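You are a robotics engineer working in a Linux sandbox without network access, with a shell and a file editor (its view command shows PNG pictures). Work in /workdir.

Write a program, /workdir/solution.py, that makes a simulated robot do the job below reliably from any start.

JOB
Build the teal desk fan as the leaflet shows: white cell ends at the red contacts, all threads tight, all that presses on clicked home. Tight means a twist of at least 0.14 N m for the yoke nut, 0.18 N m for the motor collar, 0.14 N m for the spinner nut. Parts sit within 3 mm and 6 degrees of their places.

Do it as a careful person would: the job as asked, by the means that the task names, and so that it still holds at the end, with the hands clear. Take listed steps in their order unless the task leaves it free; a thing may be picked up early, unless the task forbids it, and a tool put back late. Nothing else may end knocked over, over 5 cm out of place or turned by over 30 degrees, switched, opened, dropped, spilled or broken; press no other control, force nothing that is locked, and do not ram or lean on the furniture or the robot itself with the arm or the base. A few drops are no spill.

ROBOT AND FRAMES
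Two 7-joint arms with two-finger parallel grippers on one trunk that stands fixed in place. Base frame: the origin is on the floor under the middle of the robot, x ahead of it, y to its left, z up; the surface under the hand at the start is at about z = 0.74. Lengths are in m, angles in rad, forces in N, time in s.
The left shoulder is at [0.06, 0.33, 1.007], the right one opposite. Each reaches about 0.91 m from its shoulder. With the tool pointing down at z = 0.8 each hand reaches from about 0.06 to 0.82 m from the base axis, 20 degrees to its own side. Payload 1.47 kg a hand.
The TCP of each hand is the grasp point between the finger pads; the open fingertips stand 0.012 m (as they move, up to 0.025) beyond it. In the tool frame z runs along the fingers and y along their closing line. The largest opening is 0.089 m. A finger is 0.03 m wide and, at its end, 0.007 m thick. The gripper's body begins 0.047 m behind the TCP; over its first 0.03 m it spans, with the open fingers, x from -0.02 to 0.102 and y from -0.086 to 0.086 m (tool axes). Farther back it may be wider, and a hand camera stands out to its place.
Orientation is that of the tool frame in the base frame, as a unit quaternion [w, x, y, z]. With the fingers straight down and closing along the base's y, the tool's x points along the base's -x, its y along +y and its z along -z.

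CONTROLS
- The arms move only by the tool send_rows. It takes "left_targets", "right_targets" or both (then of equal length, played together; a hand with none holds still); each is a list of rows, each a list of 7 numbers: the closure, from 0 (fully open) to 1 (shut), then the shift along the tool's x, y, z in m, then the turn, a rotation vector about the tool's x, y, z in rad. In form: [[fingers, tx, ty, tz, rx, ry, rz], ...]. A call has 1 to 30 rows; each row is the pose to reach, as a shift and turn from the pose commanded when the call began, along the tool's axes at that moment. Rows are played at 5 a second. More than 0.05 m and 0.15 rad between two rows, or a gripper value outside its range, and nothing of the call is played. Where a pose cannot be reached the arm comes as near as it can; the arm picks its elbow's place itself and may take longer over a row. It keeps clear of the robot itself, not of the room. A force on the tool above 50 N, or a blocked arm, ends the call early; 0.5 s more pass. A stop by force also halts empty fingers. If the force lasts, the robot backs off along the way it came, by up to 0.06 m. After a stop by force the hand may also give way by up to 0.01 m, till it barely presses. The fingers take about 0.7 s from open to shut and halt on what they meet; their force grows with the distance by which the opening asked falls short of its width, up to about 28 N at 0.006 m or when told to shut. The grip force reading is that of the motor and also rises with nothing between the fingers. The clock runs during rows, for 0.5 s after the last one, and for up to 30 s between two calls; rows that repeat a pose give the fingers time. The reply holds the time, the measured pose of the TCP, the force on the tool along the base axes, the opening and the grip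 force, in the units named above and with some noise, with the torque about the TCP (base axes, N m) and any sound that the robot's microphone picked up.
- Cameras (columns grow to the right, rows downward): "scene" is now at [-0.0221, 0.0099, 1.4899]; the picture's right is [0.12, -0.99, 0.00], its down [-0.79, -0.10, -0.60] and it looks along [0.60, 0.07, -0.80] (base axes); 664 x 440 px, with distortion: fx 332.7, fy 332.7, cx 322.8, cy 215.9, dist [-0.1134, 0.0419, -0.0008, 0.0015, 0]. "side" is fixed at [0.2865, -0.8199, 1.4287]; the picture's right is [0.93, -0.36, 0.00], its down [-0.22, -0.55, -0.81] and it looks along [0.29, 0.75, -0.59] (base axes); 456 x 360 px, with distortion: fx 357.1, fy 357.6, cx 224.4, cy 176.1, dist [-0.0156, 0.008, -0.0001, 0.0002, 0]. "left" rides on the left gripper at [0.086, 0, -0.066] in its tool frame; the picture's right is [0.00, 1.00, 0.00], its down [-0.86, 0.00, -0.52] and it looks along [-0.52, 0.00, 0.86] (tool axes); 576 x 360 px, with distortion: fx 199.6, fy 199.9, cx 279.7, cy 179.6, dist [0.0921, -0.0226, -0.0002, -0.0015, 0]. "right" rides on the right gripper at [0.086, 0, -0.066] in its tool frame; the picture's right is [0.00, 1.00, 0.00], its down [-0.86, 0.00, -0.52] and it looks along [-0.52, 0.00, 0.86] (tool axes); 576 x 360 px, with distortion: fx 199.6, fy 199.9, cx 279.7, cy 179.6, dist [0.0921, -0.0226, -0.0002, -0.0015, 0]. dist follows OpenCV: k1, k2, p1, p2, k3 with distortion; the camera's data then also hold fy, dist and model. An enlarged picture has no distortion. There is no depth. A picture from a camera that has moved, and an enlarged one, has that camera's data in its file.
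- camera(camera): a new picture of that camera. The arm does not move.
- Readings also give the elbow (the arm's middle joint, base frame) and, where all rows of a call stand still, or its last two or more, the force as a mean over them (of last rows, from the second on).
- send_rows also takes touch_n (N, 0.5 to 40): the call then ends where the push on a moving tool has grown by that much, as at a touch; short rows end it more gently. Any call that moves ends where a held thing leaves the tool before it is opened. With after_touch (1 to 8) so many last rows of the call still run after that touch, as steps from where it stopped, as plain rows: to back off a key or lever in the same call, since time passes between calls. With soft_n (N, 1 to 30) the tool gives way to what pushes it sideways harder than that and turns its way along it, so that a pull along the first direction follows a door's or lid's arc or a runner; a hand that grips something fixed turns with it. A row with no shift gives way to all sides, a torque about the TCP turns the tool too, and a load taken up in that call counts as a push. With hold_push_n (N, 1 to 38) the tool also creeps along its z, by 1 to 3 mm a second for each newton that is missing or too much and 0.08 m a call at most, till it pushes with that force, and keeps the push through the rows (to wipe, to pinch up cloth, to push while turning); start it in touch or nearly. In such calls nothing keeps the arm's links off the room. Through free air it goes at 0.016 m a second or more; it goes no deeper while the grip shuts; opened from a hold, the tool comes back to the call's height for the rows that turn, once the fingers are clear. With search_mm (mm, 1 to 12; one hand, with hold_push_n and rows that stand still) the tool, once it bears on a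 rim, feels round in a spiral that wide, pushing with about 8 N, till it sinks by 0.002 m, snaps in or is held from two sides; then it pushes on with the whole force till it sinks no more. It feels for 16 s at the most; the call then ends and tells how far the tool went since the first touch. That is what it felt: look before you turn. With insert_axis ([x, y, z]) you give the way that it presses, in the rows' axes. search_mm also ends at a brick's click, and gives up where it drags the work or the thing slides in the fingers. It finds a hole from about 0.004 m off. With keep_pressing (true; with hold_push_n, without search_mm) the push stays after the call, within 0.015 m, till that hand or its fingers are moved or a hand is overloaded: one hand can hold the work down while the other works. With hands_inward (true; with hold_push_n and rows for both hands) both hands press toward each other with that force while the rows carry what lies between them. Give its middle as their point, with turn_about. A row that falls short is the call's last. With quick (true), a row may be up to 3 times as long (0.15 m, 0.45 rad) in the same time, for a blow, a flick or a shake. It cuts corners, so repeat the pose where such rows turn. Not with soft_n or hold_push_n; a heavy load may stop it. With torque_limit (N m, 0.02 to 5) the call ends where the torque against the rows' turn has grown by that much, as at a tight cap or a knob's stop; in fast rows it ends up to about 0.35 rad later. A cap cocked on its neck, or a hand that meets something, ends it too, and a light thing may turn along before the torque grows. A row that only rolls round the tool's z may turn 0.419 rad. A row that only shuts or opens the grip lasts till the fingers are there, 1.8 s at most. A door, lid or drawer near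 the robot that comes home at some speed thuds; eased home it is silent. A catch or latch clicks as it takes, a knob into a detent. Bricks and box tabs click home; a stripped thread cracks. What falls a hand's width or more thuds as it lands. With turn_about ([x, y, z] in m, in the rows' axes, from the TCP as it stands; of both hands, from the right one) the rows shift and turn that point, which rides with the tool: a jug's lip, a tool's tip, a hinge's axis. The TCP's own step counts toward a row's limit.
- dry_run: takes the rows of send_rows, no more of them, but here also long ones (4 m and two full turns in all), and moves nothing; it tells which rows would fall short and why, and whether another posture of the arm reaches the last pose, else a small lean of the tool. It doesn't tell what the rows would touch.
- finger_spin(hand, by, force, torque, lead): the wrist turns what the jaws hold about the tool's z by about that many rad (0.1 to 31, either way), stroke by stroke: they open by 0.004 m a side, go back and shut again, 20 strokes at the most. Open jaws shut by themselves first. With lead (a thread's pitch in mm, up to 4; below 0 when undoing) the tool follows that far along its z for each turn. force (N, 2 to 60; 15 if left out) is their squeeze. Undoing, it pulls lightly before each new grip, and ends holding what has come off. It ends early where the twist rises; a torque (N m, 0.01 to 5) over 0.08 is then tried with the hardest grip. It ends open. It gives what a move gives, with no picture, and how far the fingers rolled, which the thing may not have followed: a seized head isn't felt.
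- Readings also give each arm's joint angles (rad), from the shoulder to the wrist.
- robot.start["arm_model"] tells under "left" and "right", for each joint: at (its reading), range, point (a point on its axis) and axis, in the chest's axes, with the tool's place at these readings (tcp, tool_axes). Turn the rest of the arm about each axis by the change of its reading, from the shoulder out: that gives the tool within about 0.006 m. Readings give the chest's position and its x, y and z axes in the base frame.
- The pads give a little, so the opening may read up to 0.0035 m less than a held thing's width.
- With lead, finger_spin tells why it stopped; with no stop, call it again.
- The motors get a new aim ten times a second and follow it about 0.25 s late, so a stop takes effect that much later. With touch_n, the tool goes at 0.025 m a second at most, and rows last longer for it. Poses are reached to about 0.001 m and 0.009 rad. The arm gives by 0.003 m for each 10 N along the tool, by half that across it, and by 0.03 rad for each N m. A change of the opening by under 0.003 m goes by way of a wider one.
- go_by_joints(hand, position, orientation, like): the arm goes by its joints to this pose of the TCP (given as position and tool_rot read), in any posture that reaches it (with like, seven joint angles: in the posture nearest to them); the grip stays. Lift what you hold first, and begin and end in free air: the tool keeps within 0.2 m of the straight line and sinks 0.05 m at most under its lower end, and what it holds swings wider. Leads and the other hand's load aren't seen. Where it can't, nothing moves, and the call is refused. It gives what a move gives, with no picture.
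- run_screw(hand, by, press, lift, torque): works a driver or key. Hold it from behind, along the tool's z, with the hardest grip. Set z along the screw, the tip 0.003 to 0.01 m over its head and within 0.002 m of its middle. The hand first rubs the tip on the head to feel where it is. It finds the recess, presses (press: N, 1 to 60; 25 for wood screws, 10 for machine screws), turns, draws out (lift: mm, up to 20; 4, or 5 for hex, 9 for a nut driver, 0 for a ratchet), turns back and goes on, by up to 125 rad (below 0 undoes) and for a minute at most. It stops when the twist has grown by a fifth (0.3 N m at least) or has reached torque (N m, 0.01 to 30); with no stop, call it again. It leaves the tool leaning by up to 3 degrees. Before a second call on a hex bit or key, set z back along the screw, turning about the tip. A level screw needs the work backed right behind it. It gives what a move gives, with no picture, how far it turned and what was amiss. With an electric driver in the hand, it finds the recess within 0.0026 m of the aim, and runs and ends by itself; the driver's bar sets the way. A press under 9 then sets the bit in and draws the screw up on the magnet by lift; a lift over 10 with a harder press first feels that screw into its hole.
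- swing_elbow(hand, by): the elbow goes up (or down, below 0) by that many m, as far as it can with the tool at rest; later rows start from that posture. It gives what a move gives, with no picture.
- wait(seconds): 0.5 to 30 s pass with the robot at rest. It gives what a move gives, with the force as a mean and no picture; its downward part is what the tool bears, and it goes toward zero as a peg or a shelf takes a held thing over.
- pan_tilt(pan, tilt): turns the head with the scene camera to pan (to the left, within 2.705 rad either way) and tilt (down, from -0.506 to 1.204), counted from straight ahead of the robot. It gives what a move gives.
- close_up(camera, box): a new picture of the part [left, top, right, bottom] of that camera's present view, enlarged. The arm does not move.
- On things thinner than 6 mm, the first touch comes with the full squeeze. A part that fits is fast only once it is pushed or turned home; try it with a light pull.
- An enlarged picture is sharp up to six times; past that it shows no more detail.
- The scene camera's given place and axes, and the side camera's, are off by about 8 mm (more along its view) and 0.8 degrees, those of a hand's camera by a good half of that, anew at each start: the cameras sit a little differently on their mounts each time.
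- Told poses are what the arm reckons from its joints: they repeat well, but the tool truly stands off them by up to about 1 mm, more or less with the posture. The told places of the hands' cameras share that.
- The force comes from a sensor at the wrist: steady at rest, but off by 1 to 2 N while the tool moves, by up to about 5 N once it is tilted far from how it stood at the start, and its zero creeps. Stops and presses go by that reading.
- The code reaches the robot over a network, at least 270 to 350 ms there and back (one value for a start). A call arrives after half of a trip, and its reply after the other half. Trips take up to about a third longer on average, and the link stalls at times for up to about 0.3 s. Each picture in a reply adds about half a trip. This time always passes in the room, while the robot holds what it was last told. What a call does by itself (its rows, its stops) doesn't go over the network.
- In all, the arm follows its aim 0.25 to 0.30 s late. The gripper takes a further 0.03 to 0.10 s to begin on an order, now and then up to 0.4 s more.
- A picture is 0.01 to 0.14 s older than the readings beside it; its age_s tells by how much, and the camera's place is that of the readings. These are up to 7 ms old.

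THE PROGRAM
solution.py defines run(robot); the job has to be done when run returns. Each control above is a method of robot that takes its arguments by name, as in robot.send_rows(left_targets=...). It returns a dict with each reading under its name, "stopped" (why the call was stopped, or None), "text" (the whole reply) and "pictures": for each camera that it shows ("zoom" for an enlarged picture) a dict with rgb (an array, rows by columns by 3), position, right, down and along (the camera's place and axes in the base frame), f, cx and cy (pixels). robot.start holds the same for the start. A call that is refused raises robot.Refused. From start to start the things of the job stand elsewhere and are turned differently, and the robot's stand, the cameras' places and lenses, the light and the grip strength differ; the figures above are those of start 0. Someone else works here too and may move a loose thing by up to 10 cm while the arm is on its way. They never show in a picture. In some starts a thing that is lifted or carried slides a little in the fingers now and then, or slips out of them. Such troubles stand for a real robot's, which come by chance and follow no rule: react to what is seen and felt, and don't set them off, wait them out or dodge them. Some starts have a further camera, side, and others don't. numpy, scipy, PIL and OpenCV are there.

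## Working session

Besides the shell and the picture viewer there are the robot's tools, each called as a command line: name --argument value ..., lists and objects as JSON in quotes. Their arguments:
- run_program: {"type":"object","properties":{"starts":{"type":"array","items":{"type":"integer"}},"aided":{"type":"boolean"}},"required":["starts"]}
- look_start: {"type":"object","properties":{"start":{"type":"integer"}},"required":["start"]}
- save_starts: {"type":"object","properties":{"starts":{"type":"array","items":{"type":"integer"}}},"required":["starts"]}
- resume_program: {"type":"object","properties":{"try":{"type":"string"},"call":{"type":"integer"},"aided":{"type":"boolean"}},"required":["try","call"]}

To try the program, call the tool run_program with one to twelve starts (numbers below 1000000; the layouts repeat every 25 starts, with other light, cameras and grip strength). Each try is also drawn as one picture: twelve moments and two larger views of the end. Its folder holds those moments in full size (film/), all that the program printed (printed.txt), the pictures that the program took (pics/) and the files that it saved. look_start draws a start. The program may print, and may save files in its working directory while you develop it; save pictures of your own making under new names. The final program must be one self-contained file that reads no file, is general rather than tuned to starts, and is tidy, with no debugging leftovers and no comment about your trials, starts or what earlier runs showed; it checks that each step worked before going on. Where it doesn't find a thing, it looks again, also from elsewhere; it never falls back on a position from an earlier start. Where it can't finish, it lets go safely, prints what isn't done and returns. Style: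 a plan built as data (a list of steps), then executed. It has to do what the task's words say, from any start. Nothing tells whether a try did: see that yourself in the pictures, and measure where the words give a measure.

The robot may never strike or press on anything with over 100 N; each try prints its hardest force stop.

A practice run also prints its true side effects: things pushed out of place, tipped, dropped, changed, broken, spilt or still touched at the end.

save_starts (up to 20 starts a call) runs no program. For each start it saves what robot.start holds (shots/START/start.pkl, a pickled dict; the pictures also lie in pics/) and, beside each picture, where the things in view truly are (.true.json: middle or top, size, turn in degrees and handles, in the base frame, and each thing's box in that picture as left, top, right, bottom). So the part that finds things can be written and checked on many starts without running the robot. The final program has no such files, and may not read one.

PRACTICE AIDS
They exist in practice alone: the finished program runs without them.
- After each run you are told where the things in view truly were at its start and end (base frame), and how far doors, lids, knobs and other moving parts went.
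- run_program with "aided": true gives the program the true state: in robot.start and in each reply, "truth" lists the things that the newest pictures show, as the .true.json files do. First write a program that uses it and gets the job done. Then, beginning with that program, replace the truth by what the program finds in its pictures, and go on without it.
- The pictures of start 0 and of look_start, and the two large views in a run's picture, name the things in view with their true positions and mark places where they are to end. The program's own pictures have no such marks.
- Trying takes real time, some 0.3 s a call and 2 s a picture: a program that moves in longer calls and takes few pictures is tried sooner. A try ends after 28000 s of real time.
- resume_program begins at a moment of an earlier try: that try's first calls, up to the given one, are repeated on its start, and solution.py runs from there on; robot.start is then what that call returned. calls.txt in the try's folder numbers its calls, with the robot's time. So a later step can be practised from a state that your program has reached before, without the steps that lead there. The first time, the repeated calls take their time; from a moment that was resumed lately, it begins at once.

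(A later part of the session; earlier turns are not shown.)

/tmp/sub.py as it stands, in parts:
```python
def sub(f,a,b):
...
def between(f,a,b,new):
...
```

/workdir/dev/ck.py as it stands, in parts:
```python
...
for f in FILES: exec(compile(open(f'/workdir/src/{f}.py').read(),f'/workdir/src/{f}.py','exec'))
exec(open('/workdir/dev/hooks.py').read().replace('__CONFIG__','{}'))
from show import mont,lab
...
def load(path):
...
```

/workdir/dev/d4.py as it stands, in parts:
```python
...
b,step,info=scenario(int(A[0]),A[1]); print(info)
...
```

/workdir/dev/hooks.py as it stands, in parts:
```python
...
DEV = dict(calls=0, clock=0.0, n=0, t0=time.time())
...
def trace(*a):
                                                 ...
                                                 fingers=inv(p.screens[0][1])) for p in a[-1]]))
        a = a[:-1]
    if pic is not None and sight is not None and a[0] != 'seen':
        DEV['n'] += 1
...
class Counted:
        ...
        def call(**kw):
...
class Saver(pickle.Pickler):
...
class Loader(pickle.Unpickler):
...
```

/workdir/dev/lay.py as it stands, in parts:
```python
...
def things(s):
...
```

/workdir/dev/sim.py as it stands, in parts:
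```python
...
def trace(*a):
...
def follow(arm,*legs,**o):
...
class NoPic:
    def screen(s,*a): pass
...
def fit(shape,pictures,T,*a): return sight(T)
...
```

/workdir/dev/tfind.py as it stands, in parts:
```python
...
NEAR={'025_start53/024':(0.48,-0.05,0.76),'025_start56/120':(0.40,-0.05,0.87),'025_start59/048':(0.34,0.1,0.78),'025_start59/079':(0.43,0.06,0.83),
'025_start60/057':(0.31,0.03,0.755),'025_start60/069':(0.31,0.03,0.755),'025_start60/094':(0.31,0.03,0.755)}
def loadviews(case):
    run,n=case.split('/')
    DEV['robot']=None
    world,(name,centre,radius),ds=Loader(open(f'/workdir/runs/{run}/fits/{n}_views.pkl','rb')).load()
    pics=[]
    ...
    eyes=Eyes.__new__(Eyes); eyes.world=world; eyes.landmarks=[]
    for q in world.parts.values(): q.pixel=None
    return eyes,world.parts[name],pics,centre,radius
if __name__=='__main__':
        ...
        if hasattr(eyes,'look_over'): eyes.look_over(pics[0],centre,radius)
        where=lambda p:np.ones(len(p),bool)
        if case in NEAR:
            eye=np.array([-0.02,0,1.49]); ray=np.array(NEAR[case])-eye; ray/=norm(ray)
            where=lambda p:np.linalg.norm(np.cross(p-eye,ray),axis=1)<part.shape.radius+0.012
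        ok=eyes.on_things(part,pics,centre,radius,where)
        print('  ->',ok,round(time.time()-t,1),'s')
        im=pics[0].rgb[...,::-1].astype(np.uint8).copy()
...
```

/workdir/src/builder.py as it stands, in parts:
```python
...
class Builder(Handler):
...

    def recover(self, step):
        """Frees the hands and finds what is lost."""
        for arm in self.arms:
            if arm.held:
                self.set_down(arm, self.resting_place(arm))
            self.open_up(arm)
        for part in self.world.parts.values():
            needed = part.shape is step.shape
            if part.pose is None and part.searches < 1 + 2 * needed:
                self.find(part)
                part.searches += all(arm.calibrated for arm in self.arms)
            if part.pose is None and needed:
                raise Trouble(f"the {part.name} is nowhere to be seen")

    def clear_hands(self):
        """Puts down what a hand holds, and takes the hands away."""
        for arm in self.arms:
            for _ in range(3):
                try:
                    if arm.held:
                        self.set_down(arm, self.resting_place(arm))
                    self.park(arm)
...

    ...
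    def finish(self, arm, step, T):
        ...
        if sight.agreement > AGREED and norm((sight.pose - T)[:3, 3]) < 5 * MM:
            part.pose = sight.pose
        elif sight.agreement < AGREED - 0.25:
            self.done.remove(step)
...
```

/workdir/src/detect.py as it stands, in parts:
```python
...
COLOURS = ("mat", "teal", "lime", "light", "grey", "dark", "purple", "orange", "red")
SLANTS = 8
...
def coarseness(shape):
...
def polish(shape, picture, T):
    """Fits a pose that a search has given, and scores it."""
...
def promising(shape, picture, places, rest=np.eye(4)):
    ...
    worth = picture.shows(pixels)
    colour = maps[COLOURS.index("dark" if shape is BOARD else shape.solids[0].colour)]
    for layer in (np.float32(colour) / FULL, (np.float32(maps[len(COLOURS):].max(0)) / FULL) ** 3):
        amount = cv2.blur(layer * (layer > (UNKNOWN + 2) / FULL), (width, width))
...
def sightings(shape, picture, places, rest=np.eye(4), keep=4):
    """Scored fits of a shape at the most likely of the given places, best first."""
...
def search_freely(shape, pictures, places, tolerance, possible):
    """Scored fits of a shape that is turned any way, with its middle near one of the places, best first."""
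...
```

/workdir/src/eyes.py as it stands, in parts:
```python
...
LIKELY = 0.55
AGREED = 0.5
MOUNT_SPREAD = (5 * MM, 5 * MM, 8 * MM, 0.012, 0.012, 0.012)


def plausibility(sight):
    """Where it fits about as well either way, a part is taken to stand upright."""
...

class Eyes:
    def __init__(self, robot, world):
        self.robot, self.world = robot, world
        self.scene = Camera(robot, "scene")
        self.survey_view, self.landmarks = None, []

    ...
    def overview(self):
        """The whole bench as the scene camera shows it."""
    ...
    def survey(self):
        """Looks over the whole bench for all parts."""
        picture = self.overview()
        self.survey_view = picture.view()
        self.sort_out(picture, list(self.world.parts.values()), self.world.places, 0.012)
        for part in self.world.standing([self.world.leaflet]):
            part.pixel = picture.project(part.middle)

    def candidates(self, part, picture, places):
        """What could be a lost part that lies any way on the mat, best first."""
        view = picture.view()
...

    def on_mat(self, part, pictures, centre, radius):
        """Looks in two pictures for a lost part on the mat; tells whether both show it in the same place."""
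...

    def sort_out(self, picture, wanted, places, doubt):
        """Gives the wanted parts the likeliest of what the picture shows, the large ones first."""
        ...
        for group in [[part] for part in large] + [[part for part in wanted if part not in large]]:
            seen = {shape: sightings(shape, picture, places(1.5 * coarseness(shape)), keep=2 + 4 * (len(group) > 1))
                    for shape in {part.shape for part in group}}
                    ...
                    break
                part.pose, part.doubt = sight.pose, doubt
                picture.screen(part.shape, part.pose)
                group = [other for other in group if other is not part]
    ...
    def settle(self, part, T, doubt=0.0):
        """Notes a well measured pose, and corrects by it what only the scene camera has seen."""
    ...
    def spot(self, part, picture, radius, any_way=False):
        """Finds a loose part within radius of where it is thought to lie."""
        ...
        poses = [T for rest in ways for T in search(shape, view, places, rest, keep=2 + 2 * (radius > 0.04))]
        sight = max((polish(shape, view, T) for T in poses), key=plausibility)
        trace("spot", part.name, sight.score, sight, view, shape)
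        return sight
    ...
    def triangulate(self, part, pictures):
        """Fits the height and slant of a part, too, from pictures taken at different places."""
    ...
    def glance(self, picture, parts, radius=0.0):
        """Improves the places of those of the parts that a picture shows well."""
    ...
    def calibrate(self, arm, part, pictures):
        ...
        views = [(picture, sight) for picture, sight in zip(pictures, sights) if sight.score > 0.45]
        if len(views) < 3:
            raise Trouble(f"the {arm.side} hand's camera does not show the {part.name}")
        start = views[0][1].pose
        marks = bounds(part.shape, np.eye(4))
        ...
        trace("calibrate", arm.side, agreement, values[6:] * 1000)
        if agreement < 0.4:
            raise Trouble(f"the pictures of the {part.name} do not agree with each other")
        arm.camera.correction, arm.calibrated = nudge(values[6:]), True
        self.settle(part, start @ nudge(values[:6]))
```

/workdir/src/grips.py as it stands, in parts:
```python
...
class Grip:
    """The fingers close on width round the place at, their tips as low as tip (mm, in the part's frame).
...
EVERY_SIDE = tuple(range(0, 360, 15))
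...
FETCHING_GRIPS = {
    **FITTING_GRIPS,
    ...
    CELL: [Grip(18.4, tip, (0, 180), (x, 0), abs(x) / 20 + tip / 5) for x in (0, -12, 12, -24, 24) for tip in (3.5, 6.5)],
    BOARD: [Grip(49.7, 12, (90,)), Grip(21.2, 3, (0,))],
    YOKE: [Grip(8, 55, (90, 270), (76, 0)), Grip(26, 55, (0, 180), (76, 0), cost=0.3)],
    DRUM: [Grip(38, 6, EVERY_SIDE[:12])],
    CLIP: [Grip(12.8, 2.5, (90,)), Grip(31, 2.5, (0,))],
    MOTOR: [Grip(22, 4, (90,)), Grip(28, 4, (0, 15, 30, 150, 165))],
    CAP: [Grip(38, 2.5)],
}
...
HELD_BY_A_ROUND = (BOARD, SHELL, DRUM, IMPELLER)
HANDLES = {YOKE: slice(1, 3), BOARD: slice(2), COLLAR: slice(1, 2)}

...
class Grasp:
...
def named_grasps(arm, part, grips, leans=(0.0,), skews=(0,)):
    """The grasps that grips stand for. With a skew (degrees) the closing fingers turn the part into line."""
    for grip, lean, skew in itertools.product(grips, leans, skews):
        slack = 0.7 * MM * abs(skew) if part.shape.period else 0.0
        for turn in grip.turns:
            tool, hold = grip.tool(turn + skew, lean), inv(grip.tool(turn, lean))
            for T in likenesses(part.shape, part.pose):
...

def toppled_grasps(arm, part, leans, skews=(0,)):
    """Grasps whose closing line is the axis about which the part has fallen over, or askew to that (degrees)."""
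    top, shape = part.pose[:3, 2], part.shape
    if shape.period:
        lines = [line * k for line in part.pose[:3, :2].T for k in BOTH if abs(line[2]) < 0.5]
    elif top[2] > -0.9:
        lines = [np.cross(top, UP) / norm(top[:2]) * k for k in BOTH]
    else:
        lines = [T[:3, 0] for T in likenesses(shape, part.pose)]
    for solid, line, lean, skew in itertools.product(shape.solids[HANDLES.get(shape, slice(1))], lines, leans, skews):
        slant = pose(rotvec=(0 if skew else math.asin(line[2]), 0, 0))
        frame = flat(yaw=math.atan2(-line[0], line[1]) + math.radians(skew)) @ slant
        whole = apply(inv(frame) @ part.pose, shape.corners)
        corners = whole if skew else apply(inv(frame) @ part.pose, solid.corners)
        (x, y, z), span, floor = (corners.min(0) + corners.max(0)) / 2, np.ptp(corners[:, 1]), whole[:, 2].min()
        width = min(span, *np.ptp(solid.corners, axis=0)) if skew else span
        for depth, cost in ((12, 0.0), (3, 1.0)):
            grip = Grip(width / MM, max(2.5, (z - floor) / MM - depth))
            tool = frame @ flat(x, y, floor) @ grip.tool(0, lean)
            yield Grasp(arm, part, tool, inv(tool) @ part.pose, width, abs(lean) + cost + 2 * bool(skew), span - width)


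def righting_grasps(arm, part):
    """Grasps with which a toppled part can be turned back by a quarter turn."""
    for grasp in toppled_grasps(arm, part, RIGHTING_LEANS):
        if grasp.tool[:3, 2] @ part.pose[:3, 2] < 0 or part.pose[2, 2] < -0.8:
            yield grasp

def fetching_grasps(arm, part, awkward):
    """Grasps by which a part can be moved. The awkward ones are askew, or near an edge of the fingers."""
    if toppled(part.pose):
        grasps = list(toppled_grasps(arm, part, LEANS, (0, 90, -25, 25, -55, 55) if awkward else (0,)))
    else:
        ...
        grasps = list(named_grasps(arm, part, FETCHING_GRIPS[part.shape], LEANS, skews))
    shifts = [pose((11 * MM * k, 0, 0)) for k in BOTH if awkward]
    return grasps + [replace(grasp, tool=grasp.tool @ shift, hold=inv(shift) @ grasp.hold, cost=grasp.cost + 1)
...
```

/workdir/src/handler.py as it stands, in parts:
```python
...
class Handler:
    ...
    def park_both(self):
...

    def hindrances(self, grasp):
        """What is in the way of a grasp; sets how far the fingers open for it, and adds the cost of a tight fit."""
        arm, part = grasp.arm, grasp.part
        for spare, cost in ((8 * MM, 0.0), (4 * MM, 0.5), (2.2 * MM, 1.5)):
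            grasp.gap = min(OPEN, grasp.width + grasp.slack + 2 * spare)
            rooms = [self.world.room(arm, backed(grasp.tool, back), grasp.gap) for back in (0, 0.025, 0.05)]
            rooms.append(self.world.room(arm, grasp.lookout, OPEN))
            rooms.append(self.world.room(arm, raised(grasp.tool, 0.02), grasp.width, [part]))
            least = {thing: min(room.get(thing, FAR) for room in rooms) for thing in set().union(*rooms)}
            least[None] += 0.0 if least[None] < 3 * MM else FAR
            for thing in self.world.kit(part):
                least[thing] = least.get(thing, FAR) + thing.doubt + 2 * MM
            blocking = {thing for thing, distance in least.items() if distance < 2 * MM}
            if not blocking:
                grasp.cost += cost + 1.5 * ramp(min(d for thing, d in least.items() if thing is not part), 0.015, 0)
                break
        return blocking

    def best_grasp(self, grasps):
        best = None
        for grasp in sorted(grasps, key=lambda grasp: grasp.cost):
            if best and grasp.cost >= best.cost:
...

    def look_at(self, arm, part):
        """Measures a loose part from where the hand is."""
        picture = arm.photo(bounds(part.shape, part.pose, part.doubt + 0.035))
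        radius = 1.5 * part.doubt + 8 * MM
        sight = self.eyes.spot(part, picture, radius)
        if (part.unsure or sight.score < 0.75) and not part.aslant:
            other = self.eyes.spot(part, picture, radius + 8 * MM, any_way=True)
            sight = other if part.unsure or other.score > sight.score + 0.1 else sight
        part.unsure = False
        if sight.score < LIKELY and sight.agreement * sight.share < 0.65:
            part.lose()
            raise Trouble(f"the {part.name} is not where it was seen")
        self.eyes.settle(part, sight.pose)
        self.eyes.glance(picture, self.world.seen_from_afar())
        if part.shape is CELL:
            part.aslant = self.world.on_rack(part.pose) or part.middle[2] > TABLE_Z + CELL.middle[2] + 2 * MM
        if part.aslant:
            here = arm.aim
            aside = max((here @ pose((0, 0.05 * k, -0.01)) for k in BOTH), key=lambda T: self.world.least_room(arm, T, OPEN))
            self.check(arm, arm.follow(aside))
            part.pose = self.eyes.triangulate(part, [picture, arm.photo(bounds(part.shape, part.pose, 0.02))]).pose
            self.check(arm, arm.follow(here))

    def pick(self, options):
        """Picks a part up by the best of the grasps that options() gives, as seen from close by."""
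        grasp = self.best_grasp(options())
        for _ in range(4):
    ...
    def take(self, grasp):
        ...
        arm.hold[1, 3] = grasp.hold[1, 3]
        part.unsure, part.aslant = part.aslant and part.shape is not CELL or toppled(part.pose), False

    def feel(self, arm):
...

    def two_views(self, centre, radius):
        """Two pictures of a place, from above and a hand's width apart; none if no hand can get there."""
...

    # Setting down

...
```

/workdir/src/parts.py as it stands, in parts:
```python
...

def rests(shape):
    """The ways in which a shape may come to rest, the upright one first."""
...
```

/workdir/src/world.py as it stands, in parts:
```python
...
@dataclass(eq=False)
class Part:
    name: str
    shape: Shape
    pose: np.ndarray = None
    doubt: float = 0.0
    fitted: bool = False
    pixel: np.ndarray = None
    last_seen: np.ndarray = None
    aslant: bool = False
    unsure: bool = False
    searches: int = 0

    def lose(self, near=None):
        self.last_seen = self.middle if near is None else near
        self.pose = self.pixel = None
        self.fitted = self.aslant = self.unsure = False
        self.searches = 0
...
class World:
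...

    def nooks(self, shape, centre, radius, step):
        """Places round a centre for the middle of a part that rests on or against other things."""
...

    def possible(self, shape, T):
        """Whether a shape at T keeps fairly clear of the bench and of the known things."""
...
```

```bash
cd /workdir/src; cat > /tmp/e6.py <<'EOF'
from sub import *
sub('detect.py', '''    colour = maps[COLOURS.index("dark" if shape is BOARD else shape.solids[0].colour)]
''', '''    names = {solid.colour for solid in shape.solids} if picture.cluttered else {shape.solids[shape is BOARD].colour}
    colour = maps[[name in names for name in COLOURS] + [False] * SLANTS].max(0)
''')
sub('world.py', '''    aslant: bool = False
    unsure: bool = False
    searches: int = 0
''', '''    aslant: bool = False
    fallen: bool = False
    unsure: bool = False
    searches: int = 0
    cones: tuple = ()
''')
sub('world.py', "self.fitted = self.aslant = self.unsure = False", "self.fitted = self.aslant = self.fallen = self.unsure = False")
sub('world.py', '''class Part:
''', '''class Part:
    """A thing on the bench. It is aslant if it does not lie on the mat, and unsure if it may lie any way up.

    pixel is where the survey saw it; cones hold what had changed on the bench when it went missing.
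    """
''')
between('world.py', '    def nooks(', '    def possible', '''    def nooks(self, shape, floor, step):
        """Places over a grid on the bench for the middle of a part that rests on or against other things."""
        cloud = np.vstack([apply(thing.pose, thing.shape.cloud) for thing in self.standing([self.leaflet])])
        places = np.vstack([floor + UP * rise for rise in np.arange(5 * MM, cloud[:, 2].max() + shape.radius - TABLE_Z, step)])
        return places[np.isfinite(cKDTree(cloud).query(places, distance_upper_bound=shape.radius)[0])]

''')
sub('eyes.py', '''class Eyes:
''', '''class Cone:
    """What a camera sees within some pixels of its picture; without these, everything."""

    def __init__(self, picture=None, pixels=None):
        self.eye, self.walls = np.zeros(3), np.zeros((0, 3))
        if picture:
            hull = cv2.convexHull(pixels)[:, 0]
            rays = np.c_[(hull - picture.centre) / picture.f, np.ones(len(hull))] @ picture.camera[:3, :3].T
            self.eye, self.walls = picture.camera[:3, 3], np.cross(rays, np.roll(rays, -1, 0))

    def within(self, places, rise=0.0):
        return places[np.all((places + UP * rise - self.eye) @ self.walls.T > 0, 1)]


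class Eyes:
''')
sub('eyes.py', "self.survey_view, self.landmarks = None, []", "self.survey_view, self.landmarks, self.noted = None, [], None")
sub('eyes.py', '''    def candidates(self''', '''    def changes(self):
        """Cones round what looks different to the scene camera than at the last call."""
        picture = self.scene.photo()
        before, self.noted = self.noted, np.sqrt(picture.smooth + 10).astype(np.float16)
        change = np.linalg.norm(np.float32(self.noted - (self.noted if before is None else before)), axis=2)
        changed = cv2.dilate(np.uint8(change > max(0.7, 8 * np.median(change))), np.ones((7, 7)))
        outlines = cv2.findContours(changed, cv2.RETR_EXTERNAL, cv2.CHAIN_APPROX_SIMPLE)[0]
        trace("CHANGES", float(np.median(change)) * 10, [(*cv2.boundingRect(o), cv2.contourArea(o)) for o in outlines], picture, change)
        return tuple(Cone(picture, outline) for outline in outlines if cv2.contourArea(outline) > 80)

    def candidates(self''')
between('eyes.py', '    def on_mat(', '    def sort_out', '''    def on_mat(self, part, pictures, centre, radius, cone):
        """Looks in two pictures for a lost part on the mat; tells whether both show it in the same place."""
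        places = cone.within(grid((*centre[:2], TABLE_Z), radius, 1.5 * coarseness(part.shape)), part.shape.middle[2])
        for sight in self.candidates(part, pictures[0], places)[:3] if len(places) else ():
            trace("on mat", part.name, sight.score, sight.agreement, apply(sight.pose, part.shape.middle), tilt_of(sight.pose), sight, pictures[0], part.shape)
            if sight.score > LIKELY + 0.05 and sight.agreement > AGREED - 0.05:
                part.pose, part.doubt, part.unsure = sight.pose, 2 * MM, True
                other = self.spot(part, pictures[1], 6 * MM)
                if other.score > LIKELY + 0.05 and norm(apply(other.pose, part.shape.middle) - part.middle) < 2.5 * MM:
                    return True
                part.pose = None
        return False

    def on_things(self, part, pictures, centre, radius, cone):
        """Looks in two pictures for a lost part that rests on other things; tells whether they show it."""
        shape, views = part.shape, [picture.view(cluttered=True) for picture in pictures]
        for other, view in itertools.product(self.world.standing(), views):
            view.screen(other.shape, other.pose)
        tolerance = max(shape.radius / 8, 2 * MM)
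        places = cone.within(self.world.nooks(shape, grid((*centre[:2], TABLE_Z), radius, 1.5 * tolerance), 1.5 * tolerance))
        for sight in search_freely(shape, views, places, tolerance, functools.partial(self.world.possible, shape))[:1]:
            trace("on things", part.name, sight.score, sight.agreement, sight.share, apply(sight.pose, shape.middle), tilt_of(sight.pose), sight, views[0], shape)
            if sight.score + sight.agreement > CONVINCING - 0.05 * part.searches:
                part.pose, part.doubt, part.aslant, part.fallen = sight.pose, MM, True, True
        return part.pose is not None

''')
sub('eyes.py', "AGREED = 0.5\n", "AGREED = 0.5\nCONVINCING = 1.3\n")
sub('eyes.py', '''        sight = max((polish(shape, view, T) for T in poses), key=plausibility)
''', '''        sights = sorted((polish(shape, view, T) for T in poses), key=lambda sight: -plausibility(sight))
        if any_way and shape in UNDERSIDES and abs(sights[0].pose[2, 2]) > 0.9:
            upright, inverted = (next(sight for sight in sights if k * sight.pose[2, 2] > 0.9) for k in (1, -1))
            mark = fit(UNDERSIDES[shape], [view], inverted.pose, on_level(shape, 0.5 * MM, 0.02), MM)
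            trace("underside", part.name, mark.agreement, mark.share, upright.score, inverted.score)
            sights = [inverted if mark.agreement > 0.6 else upright]
        sight = sights[0]
''')
sub('parts.py', '''def rests(shape):''', '''UNDERSIDES = {shape: Shape(math.degrees(shape.period), Solid(mark, 0, 0.1, top=0, side=0, foot=1))
              for shape, mark in ((KNOB, disc(8.8)), (NUT, disc(18)), (CLIP, oblong(8.8, 26.8)),
                                  (COLLAR, disc(41.4)), (SPINNER, disc(8.8)), (CAP, disc(29)))}


def rests(shape):''')

between('handler.py', '    def look_at(', '    def pick(', '''    def look_at(self, arm, part):
        """Measures a loose part from where the hand is."""
        picture = arm.photo(bounds(part.shape, part.pose, part.doubt + 0.035))
        if not part.fallen:
            radius = 1.5 * part.doubt + 8 * MM
            sight = self.eyes.spot(part, picture, radius)
            if (part.unsure or sight.score < LIKELY) and not part.aslant:
                sight = self.eyes.spot(part, picture, radius + 8 * MM, any_way=True)
            if sight.score < LIKELY and sight.agreement * sight.share < 0.65:
                part.lose()
                raise Trouble(f"the {part.name} is not where it was seen")
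            self.eyes.settle(part, sight.pose)
            part.unsure, part.aslant = False, part.shape is CELL and self.world.on_rack(part.pose)
        self.eyes.glance(picture, self.world.seen_from_afar())
        if part.aslant:
            here = arm.aim
            aside = max((here @ pose((0, 0.05 * k, -0.01)) for k in BOTH), key=lambda T: self.world.least_room(arm, T, OPEN))
            self.check(arm, arm.follow(aside))
            sight = self.eyes.triangulate(part, [picture, arm.photo(bounds(part.shape, part.pose, 0.02))])
            self.check(arm, arm.follow(here))
            part.pose, part.doubt = sight.pose, 0.0
            if part.fallen and sight.score + sight.agreement < CONVINCING - 0.25:
                part.lose()
                raise Trouble(f"the {part.name} does not lie as it seemed to")

''')
sub('handler.py', "        part.unsure, part.aslant = part.aslant and part.shape is not CELL or toppled(part.pose), False\n",
    "        part.unsure, part.aslant, part.fallen = part.fallen or toppled(part.pose), False, False\n")
between('handler.py', '    def two_views(', '    # Setting down', '''    def two_views(self, centre, radius, side):
        """Two pictures of a place, from above and a hand's width apart; none if no hand can get there."""
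        for arm in sorted((arm for arm in self.arms if arm.calibrated), key=lambda arm: norm(arm.shoulder - centre)):
            toward = math.atan2(*(centre - arm.shoulder)[1::-1])
            for turn, height, lean in itertools.product((side, 0), radius + np.array([0.14, 0.18, 0.22, 0.28]), (0.45, 0.65, 0.9)):
                T = tool_down(*centre, toward + turn, lean)
                T = shifted(T, -T[:3, :3] @ (arm.mount[:3, 3] + arm.mount[:3, 2] * height))
                first, second = (T @ pose((0, 0.045 * k, 0)) for k in BOTH)
                room = min(self.world.least_room(arm, at, OPEN) for at in (first, T, second))
                if room > 0.015 and self.route(arm, first, 0.008):
                    region = np.vstack([grid(centre + UP * rise, radius + 0.02, radius / 3) for rise in (0, 0.05)])
                    self.travel(arm, first)
                    picture = arm.photo(region)
                    self.check(arm, arm.follow(second))
                    return [picture, arm.photo(region)]
        return []

    def leads(self, part):
        """Where a lost part may be, the likeliest first: each a centre, a radius and a cone."""
        shape, floor = part.shape, self.world.places(0.01)
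        large = [other.middle for other in self.world.standing([self.world.leaflet]) if other.shape.radius > 0.065]
        near = max(large, key=lambda middle: middle[2], default=self.site) if part.last_seen is None else part.last_seen
        everywhere = np.vstack([floor + UP * shape.middle[2], self.world.nooks(shape, floor, 0.01)])
        groups = [(cone.within(everywhere), cone) for cone in part.cones]
        for places, cone in sorted((group for group in groups if len(group[0])), key=lambda group: norm(group[0].mean(0) - near)):
            yield (places.min(0) + places.max(0)) / 2, max(norm(np.ptp(places[:, :2], axis=0)) / 2, shape.radius) + 0.015, cone
        self.park_both()
        for sight in self.eyes.candidates(part, self.eyes.overview(), self.world.places(1.5 * coarseness(shape)))[:3]:
            trace("candidate", part.name, sight.score, apply(sight.pose, shape.middle), tilt_of(sight.pose))
            if sight.score > 0.5:
                yield apply(sight.pose, shape.middle), 0.03 + shape.radius, Cone()
        seen = []
        for places in ([near], large, self.world.places(0.17) + (0.07, 0.07, 0)):
            for place in sorted(places, key=lambda place: norm(place - near)):
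                if all(norm((place - other)[:2]) > 0.04 for other in seen):
                    seen.append(place)
                    yield np.r_[place[:2], TABLE_Z], 0.12, Cone()

    def find(self, part):
        """Looks for a lost part, from afar and then from close by."""
        for centre, radius, cone in self.leads(part):
            pictures = self.two_views(centre, min(radius, 0.16), (0, 0.9, -0.9)[part.searches % 3])
            trace("VIEWS", part.name, centre, radius, cone, pictures)
            if pictures:
                self.eyes.glance(pictures[0], [other for other in self.world.loose() if not other.fallen], 0.025)
                if any(look(part, pictures, centre, radius, cone) for look in (self.eyes.on_mat, self.eyes.on_things)):
                    return

''')
between('builder.py', '    def recover(', '    def clear_hands', '''    def recover(self, step):
        """Frees the hands, finds what is lost, and takes what has fallen onto other things off them."""
        for arm in self.arms:
            if arm.held:
                self.set_down(arm, self.resting_place(arm))
            self.open_up(arm)
        self.park_both()
        cones, ready = self.eyes.changes(), any(arm.calibrated for arm in self.arms)
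        for part in self.world.parts.values():
            needed = part.shape is step.shape
            if part.pose is None and part.searches < ready + 3 * needed:
                part.cones += cones * (part.searches == 0)
                self.find(part)
                part.searches += 1
            if part.pose is None and needed:
                raise Trouble(f"the {part.name} is nowhere to be seen")
        for part in self.world.loose():
            if part.fallen:
                self.fetch(part)

''')
EOF
PYTHONPATH=../dev python /tmp/e6.py; cat ../dev/d4.py; cat ../dev/sim2.py; cat ../dev/sim.py
```

```text
import sys; A=sys.argv[1:]; sys.argv=['x']
exec(open('/workdir/dev/sim2.py').read().replace("if __name__=='__main__':\n    for seed in (","if 0:\n    for seed in ("))
import collections
b,step,info=scenario(int(A[0]),A[1]); print(info)
p=next(p for p in b.world.parts.values() if p.pose is None); p.pose=tw(p).pose.copy(); p.doubt=2*MM; b.world.leaflet.doubt=3*MM
print('yaw',math.degrees(yaw_of(p.pose)),p.pose[:3,2],{k.name:round(v*1000) for k,v in b.world.gaps(p.pose,np.array([[p.shape.corners.min(0),p.shape.corners.max(0)]]),[p]).items()})
R=[]
for g in b.reachable([p],functools.partial(fetching_grasps,awkward=True)):
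    room=b.world.room(g.arm,g.tool,g.width+g.slack+4.4*MM,[p]); k=min(room,key=lambda k:room[k]+(k is None)*2*MM)
    R.append((room[k],getattr(k,'name',None),g))
R.sort(key=lambda r:-r[0])
for r,n,g in R[:10]: print(round(r*1000,1),n,g.arm.side,'lean',round(math.degrees(lean_of(g.tool))),'head',round(math.degrees(heading_of(g.tool))),round(g.width*1000),round(g.slack*1000),[getattr(x,'name',x) for x in b.hindrances(g)])
# one dropped part, near the fan or anywhere on its way: python sim2.py first last near|far [v]
import sys
exec(open('/workdir/dev/sim.py').read().replace("if __name__=='__main__':","if 0:"))
def scenario(seed,mode):
    S.rng=rng=np.random.default_rng(seed); S.notes=[]; S.calls=0; S.fuse=S.grasp=None; S.fitting=False; S.squared=True; S.pdrop=S.pmove=0
    keys=[k for k in sorted(LAY)]; lay=LAY[keys[rng.integers(len(keys))]]; w=S.truth=World(); w.bench,w.leaflet.pose,w.leaflet.doubt=lay['bench'],lay['leaflet'],0
    for p in w.parts.values():
        p.pose=lay.get(p.name)
        if p.pose is not None: p.aslant=p.shape is CELL and p.pose[2,3]>TABLE_Z+2*MM
    for p in w.parts.values():
        if p.pose is None: scatter(p,np.array([0.55,-0.3]),0.05,np.eye(4),0.02)
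    b=S.b=Builder(FakeRobot()); b.eyes.find_bench(); b.eyes.survey()
    for p in b.world.parts.values(): p.doubt=3*MM; p.pixel=None
    for a in b.arms: put(a,a.rest); a.calibrated=True
    base=b.world.parts['base']; T=b.choose_site(base); b.site=T[:3,3]
    way=b.in_the_way(base,T); w.parts['base'].pose=T; w.parts['base'].fitted=True
    for p in way: scatter(tw(p),np.array([0.55,0.35*np.sign(p.middle[1])]),0.05,np.eye(4),0.03)
    steps=[s for s in PLAN[2:] if s.shape]; step=steps[seed%len(steps)]
    b.done=set(PLAN[:PLAN.index(step)])
    for s in steps[:steps.index(step)]:
        t=next(t for t in w.parts.values() if t.shape is s.shape and not t.fitted); t.pose=w.parts[s.host].pose@s.place; t.fitted=True; t.aslant=False
    t=next(t for t in w.parts.values() if t.shape is step.shape and not t.fitted); R=rests(t.shape); t.aslant=False
    rest=R[0] if rng.random()<0.4 else R[rng.integers(len(R))]; home=t.middle
    for k in range(1000):
        if mode=='near':
            a=math.atan2(*(home-b.site)[1::-1])+rng.normal()*0.8; xy=b.site[:2]+rng.uniform(0.07,0.13+t.shape.radius)*np.array([math.cos(a),math.sin(a)])
        else: xy=home[:2]+(b.site-home)[:2]*rng.random()**2+rng.normal(size=2)*0.015
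        if free(t,flat(*xy,TABLE_Z,rng.uniform(-3.14,3.14))@rest,0.0): break
    for p in b.world.parts.values(): p.pose=tw(p).pose.copy(); p.fitted=tw(p).fitted; p.aslant=tw(p).aslant; p.doubt=0 if p.fitted else p.doubt
    gap=min(d for o,d in S.truth.gaps(t.pose,np.array([[t.shape.corners.min(0),t.shape.corners.max(0)]]),[t]).items()) if S.truth.gaps(t.pose,np.array([[t.shape.corners.min(0),t.shape.corners.max(0)]]),[t]) else FAR
    info=f"{t.name} at {(t.middle-b.site)[:2].round(3)} site {b.site[:2].round(2)} tilt {round(math.degrees(tilt_of(t.pose)))} gap {gap*1000:.0f}"
    b.world.parts[t.name].lose(t.middle)
    return b,step,info
def one2(seed,mode):
    b,step,info=scenario(seed,mode); t=time.time(); out=io.StringIO(); bad=None; S.step=step.title; count=[0]
    global trace
    def counting(*a):
        _trace(*a)
        if a[0]=='TROUBLE':
            count[0]+=1
            if count[0]>=3: raise KeyboardInterrupt
    _trace,trace=trace,counting
    with contextlib.redirect_stdout(sys.stdout if VERBOSE else out):
        try: bad=None if b.carry_out(step) else 'x'
        except KeyboardInterrupt: bad='x'
        except Exception: bad='CRASH '+traceback.format_exc()[-500:]
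    trace=_trace
    odd=[n for n in S.notes if n[:3].isupper()]; n=lambda k:sum(n.startswith(k) for n in S.notes)
    print(seed,'FAIL '+bad if bad else 'ok',info,f"fetch {n('fetch')} stood {n('stood')} cpu {time.time()-t:.0f}",odd[:2] or '',out.getvalue().splitlines()[-1:] or '',flush=True)
if __name__=='__main__':
    for seed in (range(int(sys.argv[1]),int(sys.argv[2])) if ',' not in sys.argv[1] else eval(sys.argv[1])): one2(seed,sys.argv[3])
# kinematic simulator of the planning: python sim.py first last [pdrop] [v]
exec(open('/workdir/dev/ck.py').read())
import glob,types,time,traceback,io,contextlib
VERBOSE='v' in sys.argv
START=pickle.load(open('/workdir/shots/0/start.pkl','rb'))
class FakeRobot:
    start=START
    class Refused(Exception): pass
S=types.SimpleNamespace()
def trace(*a):
    if VERBOSE: print(round(time.process_time()),*[round(x,3) if isinstance(x,float) else x for x in a if not isinstance(x,(Fit,Picture,Shape,types.SimpleNamespace,list))])
def note(*a): S.notes.append(' '.join(map(str,a))); trace('NOTE',*a)
def sight(T,ok=True): return types.SimpleNamespace(pose=T.copy(),score=1.0*ok,agreement=1.0*ok,share=1.0,values=np.zeros(6),doubt=np.zeros(6))
def tw(part): return S.truth.parts[part.name]
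def free(t,T,least):
    box=np.array([[t.shape.corners.min(0),t.shape.corners.max(0)]]) 
    t.pose=None
    ok=all(d>least for d in S.truth.gaps(T,box).values()) and (BENCH.corners.max(0)[:2]-abs(apply(inv(S.truth.bench),T[:3,3])[:2])).min()>0.04
    t.pose=T
    return ok
def scatter(t,near,spread,rest,least):
    for k in range(400):
        xy=near[:2]+S.rng.normal(size=2)*spread*(1+k/50)
        if free(t,flat(*xy,TABLE_Z,S.rng.uniform(-3.14,3.14))@rest,least): return
    raise SystemExit('no place')
def maybe_drop(arm,a,b):
    if arm.held and S.fuse is not None:
        S.fuse-=1
        if S.fuse<0:
            S.fuse=None; t=tw(arm.held); R=rests(t.shape)
            rest=R[0] if S.rng.random()<0.5 else R[S.rng.integers(len(R))]
            scatter(t,a+(b-a)*S.rng.random(),0.04 if t.shape is CELL else 0.012,rest,0.0)
            note('drop',t.name,t.middle[:2].round(2),round(math.degrees(tilt_of(t.pose)))); arm.gap=0.0; S.carried=None
def put(arm,T):
    q=arm.solve(T)
    if q is None: note('UNREACH',S.step,T[:3,3]); q=arm.joints
    arm.pose=arm.aim=T; arm.joints=q
def follow(arm,*legs,**o):
    a=arm.pose[:3,3]
    for leg in legs:
        if np.isscalar(leg):
            arm.closure=float(np.clip(1-leg/OPEN,0,1)); arm.gap=max(leg,S.grasp.width) if leg==0 else leg
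        else:
            q=arm.joints; put(arm,leg)
            if np.abs(q-arm.joints).max()>2.0: note('FLIP',S.step,q,arm.joints)
            but=[tw(p) for p in (arm.held,S.grasp and S.grasp.part) if p]
            hit={getattr(k,'name',k):round(float(v)*1000,1) for k,v in S.truth.room(arm,leg,arm.gap,but).items() if v<-1.5*MM and not (k and k.fitted and S.fitting)}
            if hit and o.get('step')!=3*MM: note('HIT',S.step,hit)
    S.calls+=1
    if 'touch_n' not in o and not S.fitting and not np.isscalar(legs[0]): maybe_drop(arm,a,arm.pose[:3,3])
    return dict(stopped=None)
def swing(arm,T):
    a=arm.pose[:3,3]; put(arm,T); S.calls+=1; maybe_drop(arm,a,T[:3,3]); return dict(stopped=None)
Arm.follow,Arm.swing=follow,swing
class NoPic:
    def screen(s,*a): pass
Arm.photo=lambda arm,points=None: NoPic()
class FakeEyes(Eyes):
    def __init__(s,robot,world): s.world=world
    def find_bench(s): s.world.bench=S.truth.bench; s.world.leaflet.pose=S.truth.leaflet.pose
    def check_leaflet(s): s.world.leaflet.doubt=3*MM
    def survey(s):
        for p in s.world.parts.values(): p.pose=tw(p).pose.copy(); p.doubt=0.012; p.pixel=1; p.aslant=tw(p).aslant
    def overview(s): return None
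    def candidates(s,part,*a): return [sight(tw(part).pose)]
    def on_mat(s,part,*a): part.pose,part.doubt=tw(part).pose.copy(),2*MM; return True
    def settle(s,part,T,doubt=0.0):
        part.pose,part.doubt,part.pixel=T,doubt,None
        for o in s.world.seen_from_afar(): o.doubt=min(o.doubt,2*MM+0.02*norm(o.middle-part.middle))
    def among_others(s,part,p): S.seen=part; return None
    def spot(s,part,picture,radius,any_way=False):
        t=tw(part)
        if S.rng.random()<S.pmove and not t.aslant and not toppled(t.pose):
            scatter(t,t.middle,0.04,np.eye(4),0.012); note('move',t.name,t.middle[:2].round(2))
        return sight(t.pose,norm(t.middle-part.middle)<radius+5*MM and (any_way or abs(t.pose[2,2]-part.pose[2,2])<0.3))
    def locate(s,part,picture,start=None): return sight(tw(part).pose)
    def triangulate(s,part,p): return sight(tw(part).pose)
    def glance(s,*a): pass
    def calibrate(s,arm,part,pictures):
        if len(pictures)<3: raise Trouble('too few views')
        arm.calibrated=True; s.settle(part,tw(part).pose.copy())
Eyes=FakeEyes
def fit(shape,pictures,T,*a): return sight(T)
_take,_let,_fetch,_stand=Handler.take,Handler.let_go,Handler.fetch,Handler.stand_up
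def take(h,g):
    S.grasp=g; _take(h,g); t=tw(g.part); t.pose=None; t.aslant=False
    S.fuse=S.rng.integers(3) if S.rng.random()<S.pdrop else None
    trace('take',g.part.name,g.arm.side,'lean',round(math.degrees(lean_of(g.tool))),g.tool[:3,3])
def let_go(h,arm,T,*a):
    t=tw(arm.held); t.fitted=arm.held.fitted; A=arm.pose@arm.hold
    if t.fitted: t.pose=T
    else:
        rest=max(rests(t.shape),key=lambda R:R[2,2]*A[2,2]+np.hypot(*R[2,:2])*np.hypot(*A[2,:2])+0.5*(t.shape.period>0)*abs(R[2,:2])@abs(A[2,:2]))
        t.pose=T if abs(tilt_of(T)-tilt_of(rest))<0.1 else flat(*apply(A,t.shape.middle)[:2],TABLE_Z,S.rng.uniform(-3,3))@rest
    S.fuse=None; _let(h,arm,T,*a); S.fitting=False; S.grasp=None
def fetch(h,part,depth=0): note('fetch',part.name); return _fetch(h,part,depth)
def stand_up(h,part):
    r=_stand(h,part)
    if r: note('stood',part.name)
    return r
Handler.take,Handler.let_go,Handler.fetch,Handler.stand_up=take,let_go,fetch,stand_up
def feel(h,arm): pass
Handler.feel=feel
_sight=Builder.sight_up
def sight_up(b,arm,step):
    r=_sight(b,arm,step); S.fitting=True; S.fuse=None; return r
def press(b,arm,goal,*a): arm.follow(goal); arm.sounds=['snap']; return 0.0
def run_down(b,arm,thread,T):
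    arm.follow(arm.aim@flat(yaw=thread.stroke/2),arm.aim@flat(yaw=thread.stroke)); return True
def askew(b,clips): S.fitting=not S.squared; S.squared=True; return 0.05*S.fitting
Builder.sight_up,Builder.press,Builder.run_down,Builder.yoke_askew=sight_up,press,run_down,askew
Builder.__init__,Builder.carry_out=_init,_carry_out
LAY=pickle.load(open('/workdir/dev/layouts.pkl','rb'))
def one(seed,pdrop):
    S.rng=np.random.default_rng(seed); S.notes=[]; S.calls=0; S.fuse=S.grasp=None; S.fitting=S.squared=False; S.pdrop=pdrop; S.pmove=pdrop/3
    keys=sorted(LAY); lay=LAY[keys[seed%len(keys)]]; w=S.truth=World(); w.bench,w.leaflet.pose,w.leaflet.doubt=lay['bench'],lay['leaflet'],0
    for p in w.parts.values():
        p.pose=lay.get(p.name)
        if p.pose is not None: p.aslant=p.shape is CELL and p.pose[2,3]>TABLE_Z+2*MM
    for p in w.parts.values():
        if p.pose is None: scatter(p,np.array([0.6,-0.3]),0.1,np.eye(4),0.02)
    b=S.b=Builder(FakeRobot()); t=time.time(); out=io.StringIO(); bad=None
    with contextlib.redirect_stdout(sys.stdout if VERBOSE else out):
        try:
            for step in PLAN:
                S.step=step.title; trace('==',step.title)
                if not b.carry_out(step): bad=step.title; break
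            b.clear_hands()
        except Exception: bad='CRASH '+traceback.format_exc()[-500:]
    odd=[n for n in S.notes if n[:3].isupper()]
    count=lambda k:sum(n.startswith(k) for n in S.notes)
    print(seed,'layout',keys[seed%len(keys)],'FAIL '+bad if bad else 'ok',f"drops {count('drop')} fetches {count('fetch')} stood {count('stood')} calls {S.calls} cpu {time.time()-t:.0f}",odd[:3] or '',flush=True)
    if bad: print('     ',out.getvalue().splitlines()[-1:],S.notes[-5:],flush=True)
if __name__=='__main__':
    for seed in range(int(sys.argv[1]),int(sys.argv[2])): one(seed,float(sys.argv[3]))
```

```bash
cd /workdir/src; cat > /tmp/e7.py <<'EOF'
from sub import *
sub('eyes.py', '''        """Looks over the whole bench for all parts."""
        picture = self.overview()
        self.survey_view = picture.view()
        self.sort_out(picture, list(self.world.parts.values()), self.world.places, 0.012)
        for part in self.world.standing([self.world.leaflet]):
            part.pixel = picture.project(part.middle)
''', '''        """Looks over the whole bench for all parts."""
        picture = self.overview()
        self.survey_view = picture.view()
        for part in self.world.parts.values():
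            part.pose = None
        self.sort_out(picture, list(self.world.parts.values()))
        for part in self.world.standing([self.world.leaflet]):
            part.pixel, part.doubt = picture.project(part.middle), 0.012
''')
sub('eyes.py', "def sort_out(self, picture, wanted, places, doubt):", "def sort_out(self, picture, wanted):")
sub('eyes.py', "sightings(shape, picture, places(1.5 * coarseness(shape)), keep", "sightings(shape, picture, self.world.places(1.5 * coarseness(shape)), keep")
sub('eyes.py', '''                part.pose, part.doubt = sight.pose, doubt
                picture.screen''', '''                part.pose = sight.pose
                picture.screen''')
sub('eyes.py', '''        if len(views) < 3:
            raise''', '''        if len(views) < 3:
            part.lose()
            raise''')
sub('eyes.py', '''        if agreement < 0.4:
            raise''', '''        if agreement < 0.4:
            part.lose()
            raise''')
sub('handler.py', '''        """Looks for a lost part, from afar and then from close by."""
''', '''        """Looks for a lost part, from afar and then from close by."""
        if not any(arm.calibrated for arm in self.arms):
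            return self.eyes.survey()
''')
sub('grips.py', '''    BOARD: [Grip(49.7, 12, (90,)), Grip(21.2, 3, (0,))],
''', '''    BOARD: [Grip(49.7, 12, (90,)), Grip(21.2, 3, (0,)), Grip(5.9, 20, EVERY_SIDE[::2], (22, 0), 2.0)],
''')
sub('grips.py', '''Grip(28, 4, (0, 15, 30, 150, 165))],
''', '''Grip(28, 4, (0, 15, 30, 150, 165)), Grip(5.9, 38, EVERY_SIDE[:12:2], cost=2.0)],
''')
sub('grips.py', "HANDLES = {YOKE: slice(1, 3), BOARD: slice(2), COLLAR: slice(1, 2)}", "HANDLES = {YOKE: (1, 2), BOARD: (0, 1, 4, 5), MOTOR: (0, 2), COLLAR: (1,)}")
sub('grips.py', '''    for grip, lean, skew in itertools.product(grips, leans, skews):
        slack''', '''    for grip, lean, skew in itertools.product(grips, leans, skews):
        if abs(skew) > 7 and not 8 < grip.width < 25:
            continue
        slack''')
between('grips.py', 'def toppled_grasps(', 'def righting_grasps', '''def toppled_grasps(arm, part, leans, skews=(0,)):
    """Grasps whose closing line is the axis about which the part has fallen over, or askew to that (degrees)."""
    top, shape = part.pose[:3, 2], part.shape
    if shape.period:
        lines = [line * k for line in part.pose[:3, :2].T for k in BOTH if abs(line[2]) < 0.72]
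    elif abs(top[2]) < 0.9:
        lines = [np.cross(top, UP) / norm(top[:2]) * k for k in BOTH]
    else:
        lines = [T[:3, 0] for T in likenesses(shape, part.pose)]
    handles = [shape.solids[k] for k in HANDLES.get(shape, (0,))]
    for solid, line, lean, skew in itertools.product(handles, lines, leans, skews):
        slant = pose(rotvec=(0 if skew else math.asin(line[2]), 0, 0))
        frame = flat(yaw=math.atan2(-line[0], line[1]) + math.radians(skew)) @ slant
        whole = apply(inv(frame) @ part.pose, shape.corners)
        corners = whole if skew else apply(inv(frame) @ part.pose, solid.corners)
        (x, y, z), (_, span, height) = (corners.min(0) + corners.max(0)) / 2, np.ptp(corners, axis=0)
        width = min(span, *np.ptp(solid.corners, axis=0)) if skew else span
        floor, shallow = whole[:, 2].min(), [(7 - height / 2 / MM, 2.5)] * (part.fallen and bool(shape.period))
        for depth, cost in [(12, 0.0), (3, 1.0)] + shallow:
            grip = Grip(width / MM, max(2.5, (z - floor) / MM - depth))
            tool = frame @ flat(x, y, floor) @ grip.tool(0, lean)
            cost += abs(lean) + abs(line[2]) + 2 * bool(skew) + 2 * (width < 7 * MM)
            if not skew or solid is handles[0]:
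                yield Grasp(arm, part, tool, inv(tool) @ part.pose, width, cost, span - width)


''')
between('grips.py', '''    if toppled(part.pose):
        grasps = list(toppled''', '''    shifts = [pose''', '''    grasps = []
    if not toppled(part.pose):
        skews = (0,) if not awkward else SKEWS if part.shape.period else (0, -7, 7)
        grasps += named_grasps(arm, part, FETCHING_GRIPS[part.shape], LEANS, skews)
    if toppled(part.pose) or awkward and part.fallen and part.shape in TOPPLED:
        grasps += toppled_grasps(arm, part, LEANS, (0, 90, -25, 25, -55, 55) if awkward else (0,))
''')
between('handler.py', '    def hindrances(', '    def best_grasp', '''    def hindrances(self, grasp):
        """What is in the way of a grasp; sets how far the fingers open for it, and adds the cost of a tight fit."""
        arm, part, movable = grasp.arm, grasp.part, set(self.world.loose()) - {grasp.part}
        for spare, need, cost in ((8, 2, 0.0), (4, 2, 0.5), (2.2, 2, 1.5), (1.5, -0.5, 6.0)):
            grasp.gap, least = min(OPEN, grasp.width + grasp.slack + 2 * spare * MM), {}
            stops = [(backed(grasp.tool, back), grasp.gap) for back in (0, 0.025, 0.05)]
            for stop in stops + [(grasp.lookout, OPEN), (raised(grasp.tool, 0.02), grasp.width, [part])]:
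                for thing, distance in self.world.room(arm, *stop).items():
                    if thing in self.world.kit(part):
                        distance += thing.doubt + 2 * MM
                    if thing or distance < 2 * MM:
                        least[thing] = min(least.get(thing, FAR), distance if thing else -FAR)
                blocking = {thing for thing, distance in least.items() if distance < need * MM}
                if not blocking <= movable:
                    break
            if not blocking:
                grasp.cost += cost + 1.5 * ramp(min([FAR] + [least[thing] for thing in least if thing is not part]), 0.015, 0)
                break
        return blocking

''')
EOF
PYTHONPATH=../dev python /tmp/e7.py; cd ../dev; python - <<'EOF'
from sub import *
sub('tfind.py',"        where=lambda p:np.ones(len(p),bool)\n","        where=Cone()\n")
sub('tfind.py',"""            eye=np.array([-0.02,0,1.49]); ray=np.array(NEAR[case])-eye; ray/=norm(ray)
            where=lambda p:np.linalg.norm(np.cross(p-eye,ray),axis=1)<part.shape.radius+0.012
""","""            where=Tube(NEAR[case],part.shape.radius+0.012)
""")
sub('tfind.py',"def loadviews","""class Tube:
    def __init__(s,at,r): s.eye=np.array([-0.02,0,1.49]); s.ray=(np.array(at)-s.eye)/norm(np.array(at)-s.eye); s.r=r
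    def within(s,p,rise=0): return p[np.linalg.norm(np.cross(p+UP*rise-s.eye,s.ray),axis=1)<s.r]
def loadviews""")
sub('tfind.py',"world,(name,centre,radius),ds=","world,(name,centre,radius,*cone),ds=")
sub('tfind.py',"    for q in world.parts.values(): q.pixel=None","    for q in world.parts.values(): q.pixel=None\n    eyes.cone=cone[0] if cone else Cone(); world.parts[name].pose=None")
sub('tfind.py',"        where=Cone()\n","        where=eyes.cone\n")
sub('tfind.py',"        print('  ->',ok","        if ok: Saver(open(f'/tmp/w_{case.replace(\"/\",\"_\")}.pkl','wb')).dump((eyes.world,part.name))\n        print('  ->',ok")
sub('hooks.py',"a[1:4]","a[1:5]")
sub('hooks.py',"        a = a[:-1]\n","""        a = a[:-2]
    if a[0] == 'CHANGES':
        if any(x[-1] > 80 for x in a[2]) and any(p.pose is None for p in DEV['builder'].world.parts.values()):
            DEV['n'] += 1
            tag = f"#{DEV['n']}"
            os.makedirs('fits', exist_ok=True)
            im = pic.rgb[..., ::-1].astype(np.uint8).copy()
            im[a[-1] > 0.7, 2] = 255
            cv2.imwrite(f"fits/{DEV['n']:03d}_changes.jpg", im)
        a = a[:-1]
""")
EOF
cat > tgrasp.py <<'EOF'
import sys,time,glob
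A=sys.argv[1:]
from ck import *
START=pickle.load(open('/workdir/shots/0/start.pkl','rb'))
class R: start=START
def report(b,p):
    for awkward in (False,True):
        t=time.time(); G=list(b.reachable([p],functools.partial(fetching_grasps,awkward=awkward))); g=b.best_grasp(G)
        print('  awkward',awkward,len(G),'->',g and (g.arm.side,round(math.degrees(lean_of(g.tool))),round(g.width*1000,1),round(g.gap*1000,1),round(float(g.cost),1)),round(time.time()-t,1),'s')
        if g: break
    else:
        R=[]
        for g in G:
            room=b.world.room(g.arm,g.tool,g.width+g.slack+3*MM); k=min(room,key=lambda k:room[k]+(k is None)*2*MM); R.append((room[k],getattr(k,'name',None),g))
        R.sort(key=lambda r:-r[0])
        for r,n,g in R[:4]: print('    ',round(r*1000,1),n,g.arm.side,'lean',round(math.degrees(lean_of(g.tool))),'head',round(math.degrees(heading_of(g.tool))),round(g.width*1000),round(g.slack*1000),[getattr(x,'name',x) for x in b.hindrances(g)])
        return
    g.arm.held,g.arm.hold,g.arm.width=p,g.hold,g.width; g.arm.pose=g.tool; g.arm.gap=g.width
    try: T=b.resting_place(g.arm); print('  rest',T[:3,3],tilt_of(T),'drop',(b.releasing(g.arm,T)-T@inv(g.hold))[2,3]*1000)
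    except Trouble as e: print('  ',e)
if __name__=='__main__':
  for f in A or sorted(glob.glob('/tmp/w_*.pkl')):
    b=Handler(R()); w,name=Loader(open(f,'rb')).load(); b.world=b.eyes.world=w; p=w.parts[name]; b.site=w.parts['base'].middle
    for a in b.arms: a.calibrated=True
    print(f,name,p.middle,round(tilt_of(p.pose),2)); report(b,p)
EOF
(python tfind.py p 025_start53/024 025_start56/120 025_start59/048 025_start60/057 > /tmp/p.txt 2>&1 &  python tfind.py n 025_start59/079 > /tmp/n.txt 2>&1; wait); cat /tmp/p.txt /tmp/n.txt | grep -v "^=="; python tgrasp.py
```

```text
   on things base 0.81 0.8 1.0 [ 0.48 -0.04  0.77] 0.01
  -> True 28.8 s
   on things motor 0.79 0.75 0.74 [ 0.38 -0.02  0.86] 0.36
  -> True 15.3 s
   on things shell 0.8 0.88 1.0 [0.34 0.1  0.78] 0.25
  -> True 9.7 s
   on things board 0.65 0.51 1.0 [0.31 0.04 0.76] 2.72
  -> False 14.6 s
   on things yoke 0.87 0.88 0.95 [0.44 0.07 0.83] 0.01
  -> True 58.7 s
/tmp/w_025_start53_024.pkl base [ 0.48 -0.04  0.77] 0.01
  awkward False 30 -> ('right', -1, 73.3, 88.9, 1.1) 0.0 s
  rest [ 0.38 -0.45  0.74] 0.0 drop 0.0
/tmp/w_025_start56_120.pkl motor [ 0.38 -0.02  0.86] 0.36
  awkward False 432 -> ('right', 5, 28.0, 44.0, 2.3) 0.7 s
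  rest [ 0.55 -0.22  0.74] 0.0 drop 0.0
/tmp/w_025_start59_048.pkl shell [0.34 0.1  0.78] 0.25
  awkward False 357 -> ('left', -1, 8.0, 24.0, 1.1) 0.2 s
  rest [ 0.63 -0.    0.74] 0.0 drop 0.0
/tmp/w_025_start59_079.pkl yoke [0.44 0.07 0.83] 0.01
  awkward False 133 -> ('left', 0, 8.0, 24.0, 0.9) 0.1 s
  rest [ 0.65 -0.    0.74] 0.0 drop 0.0
```

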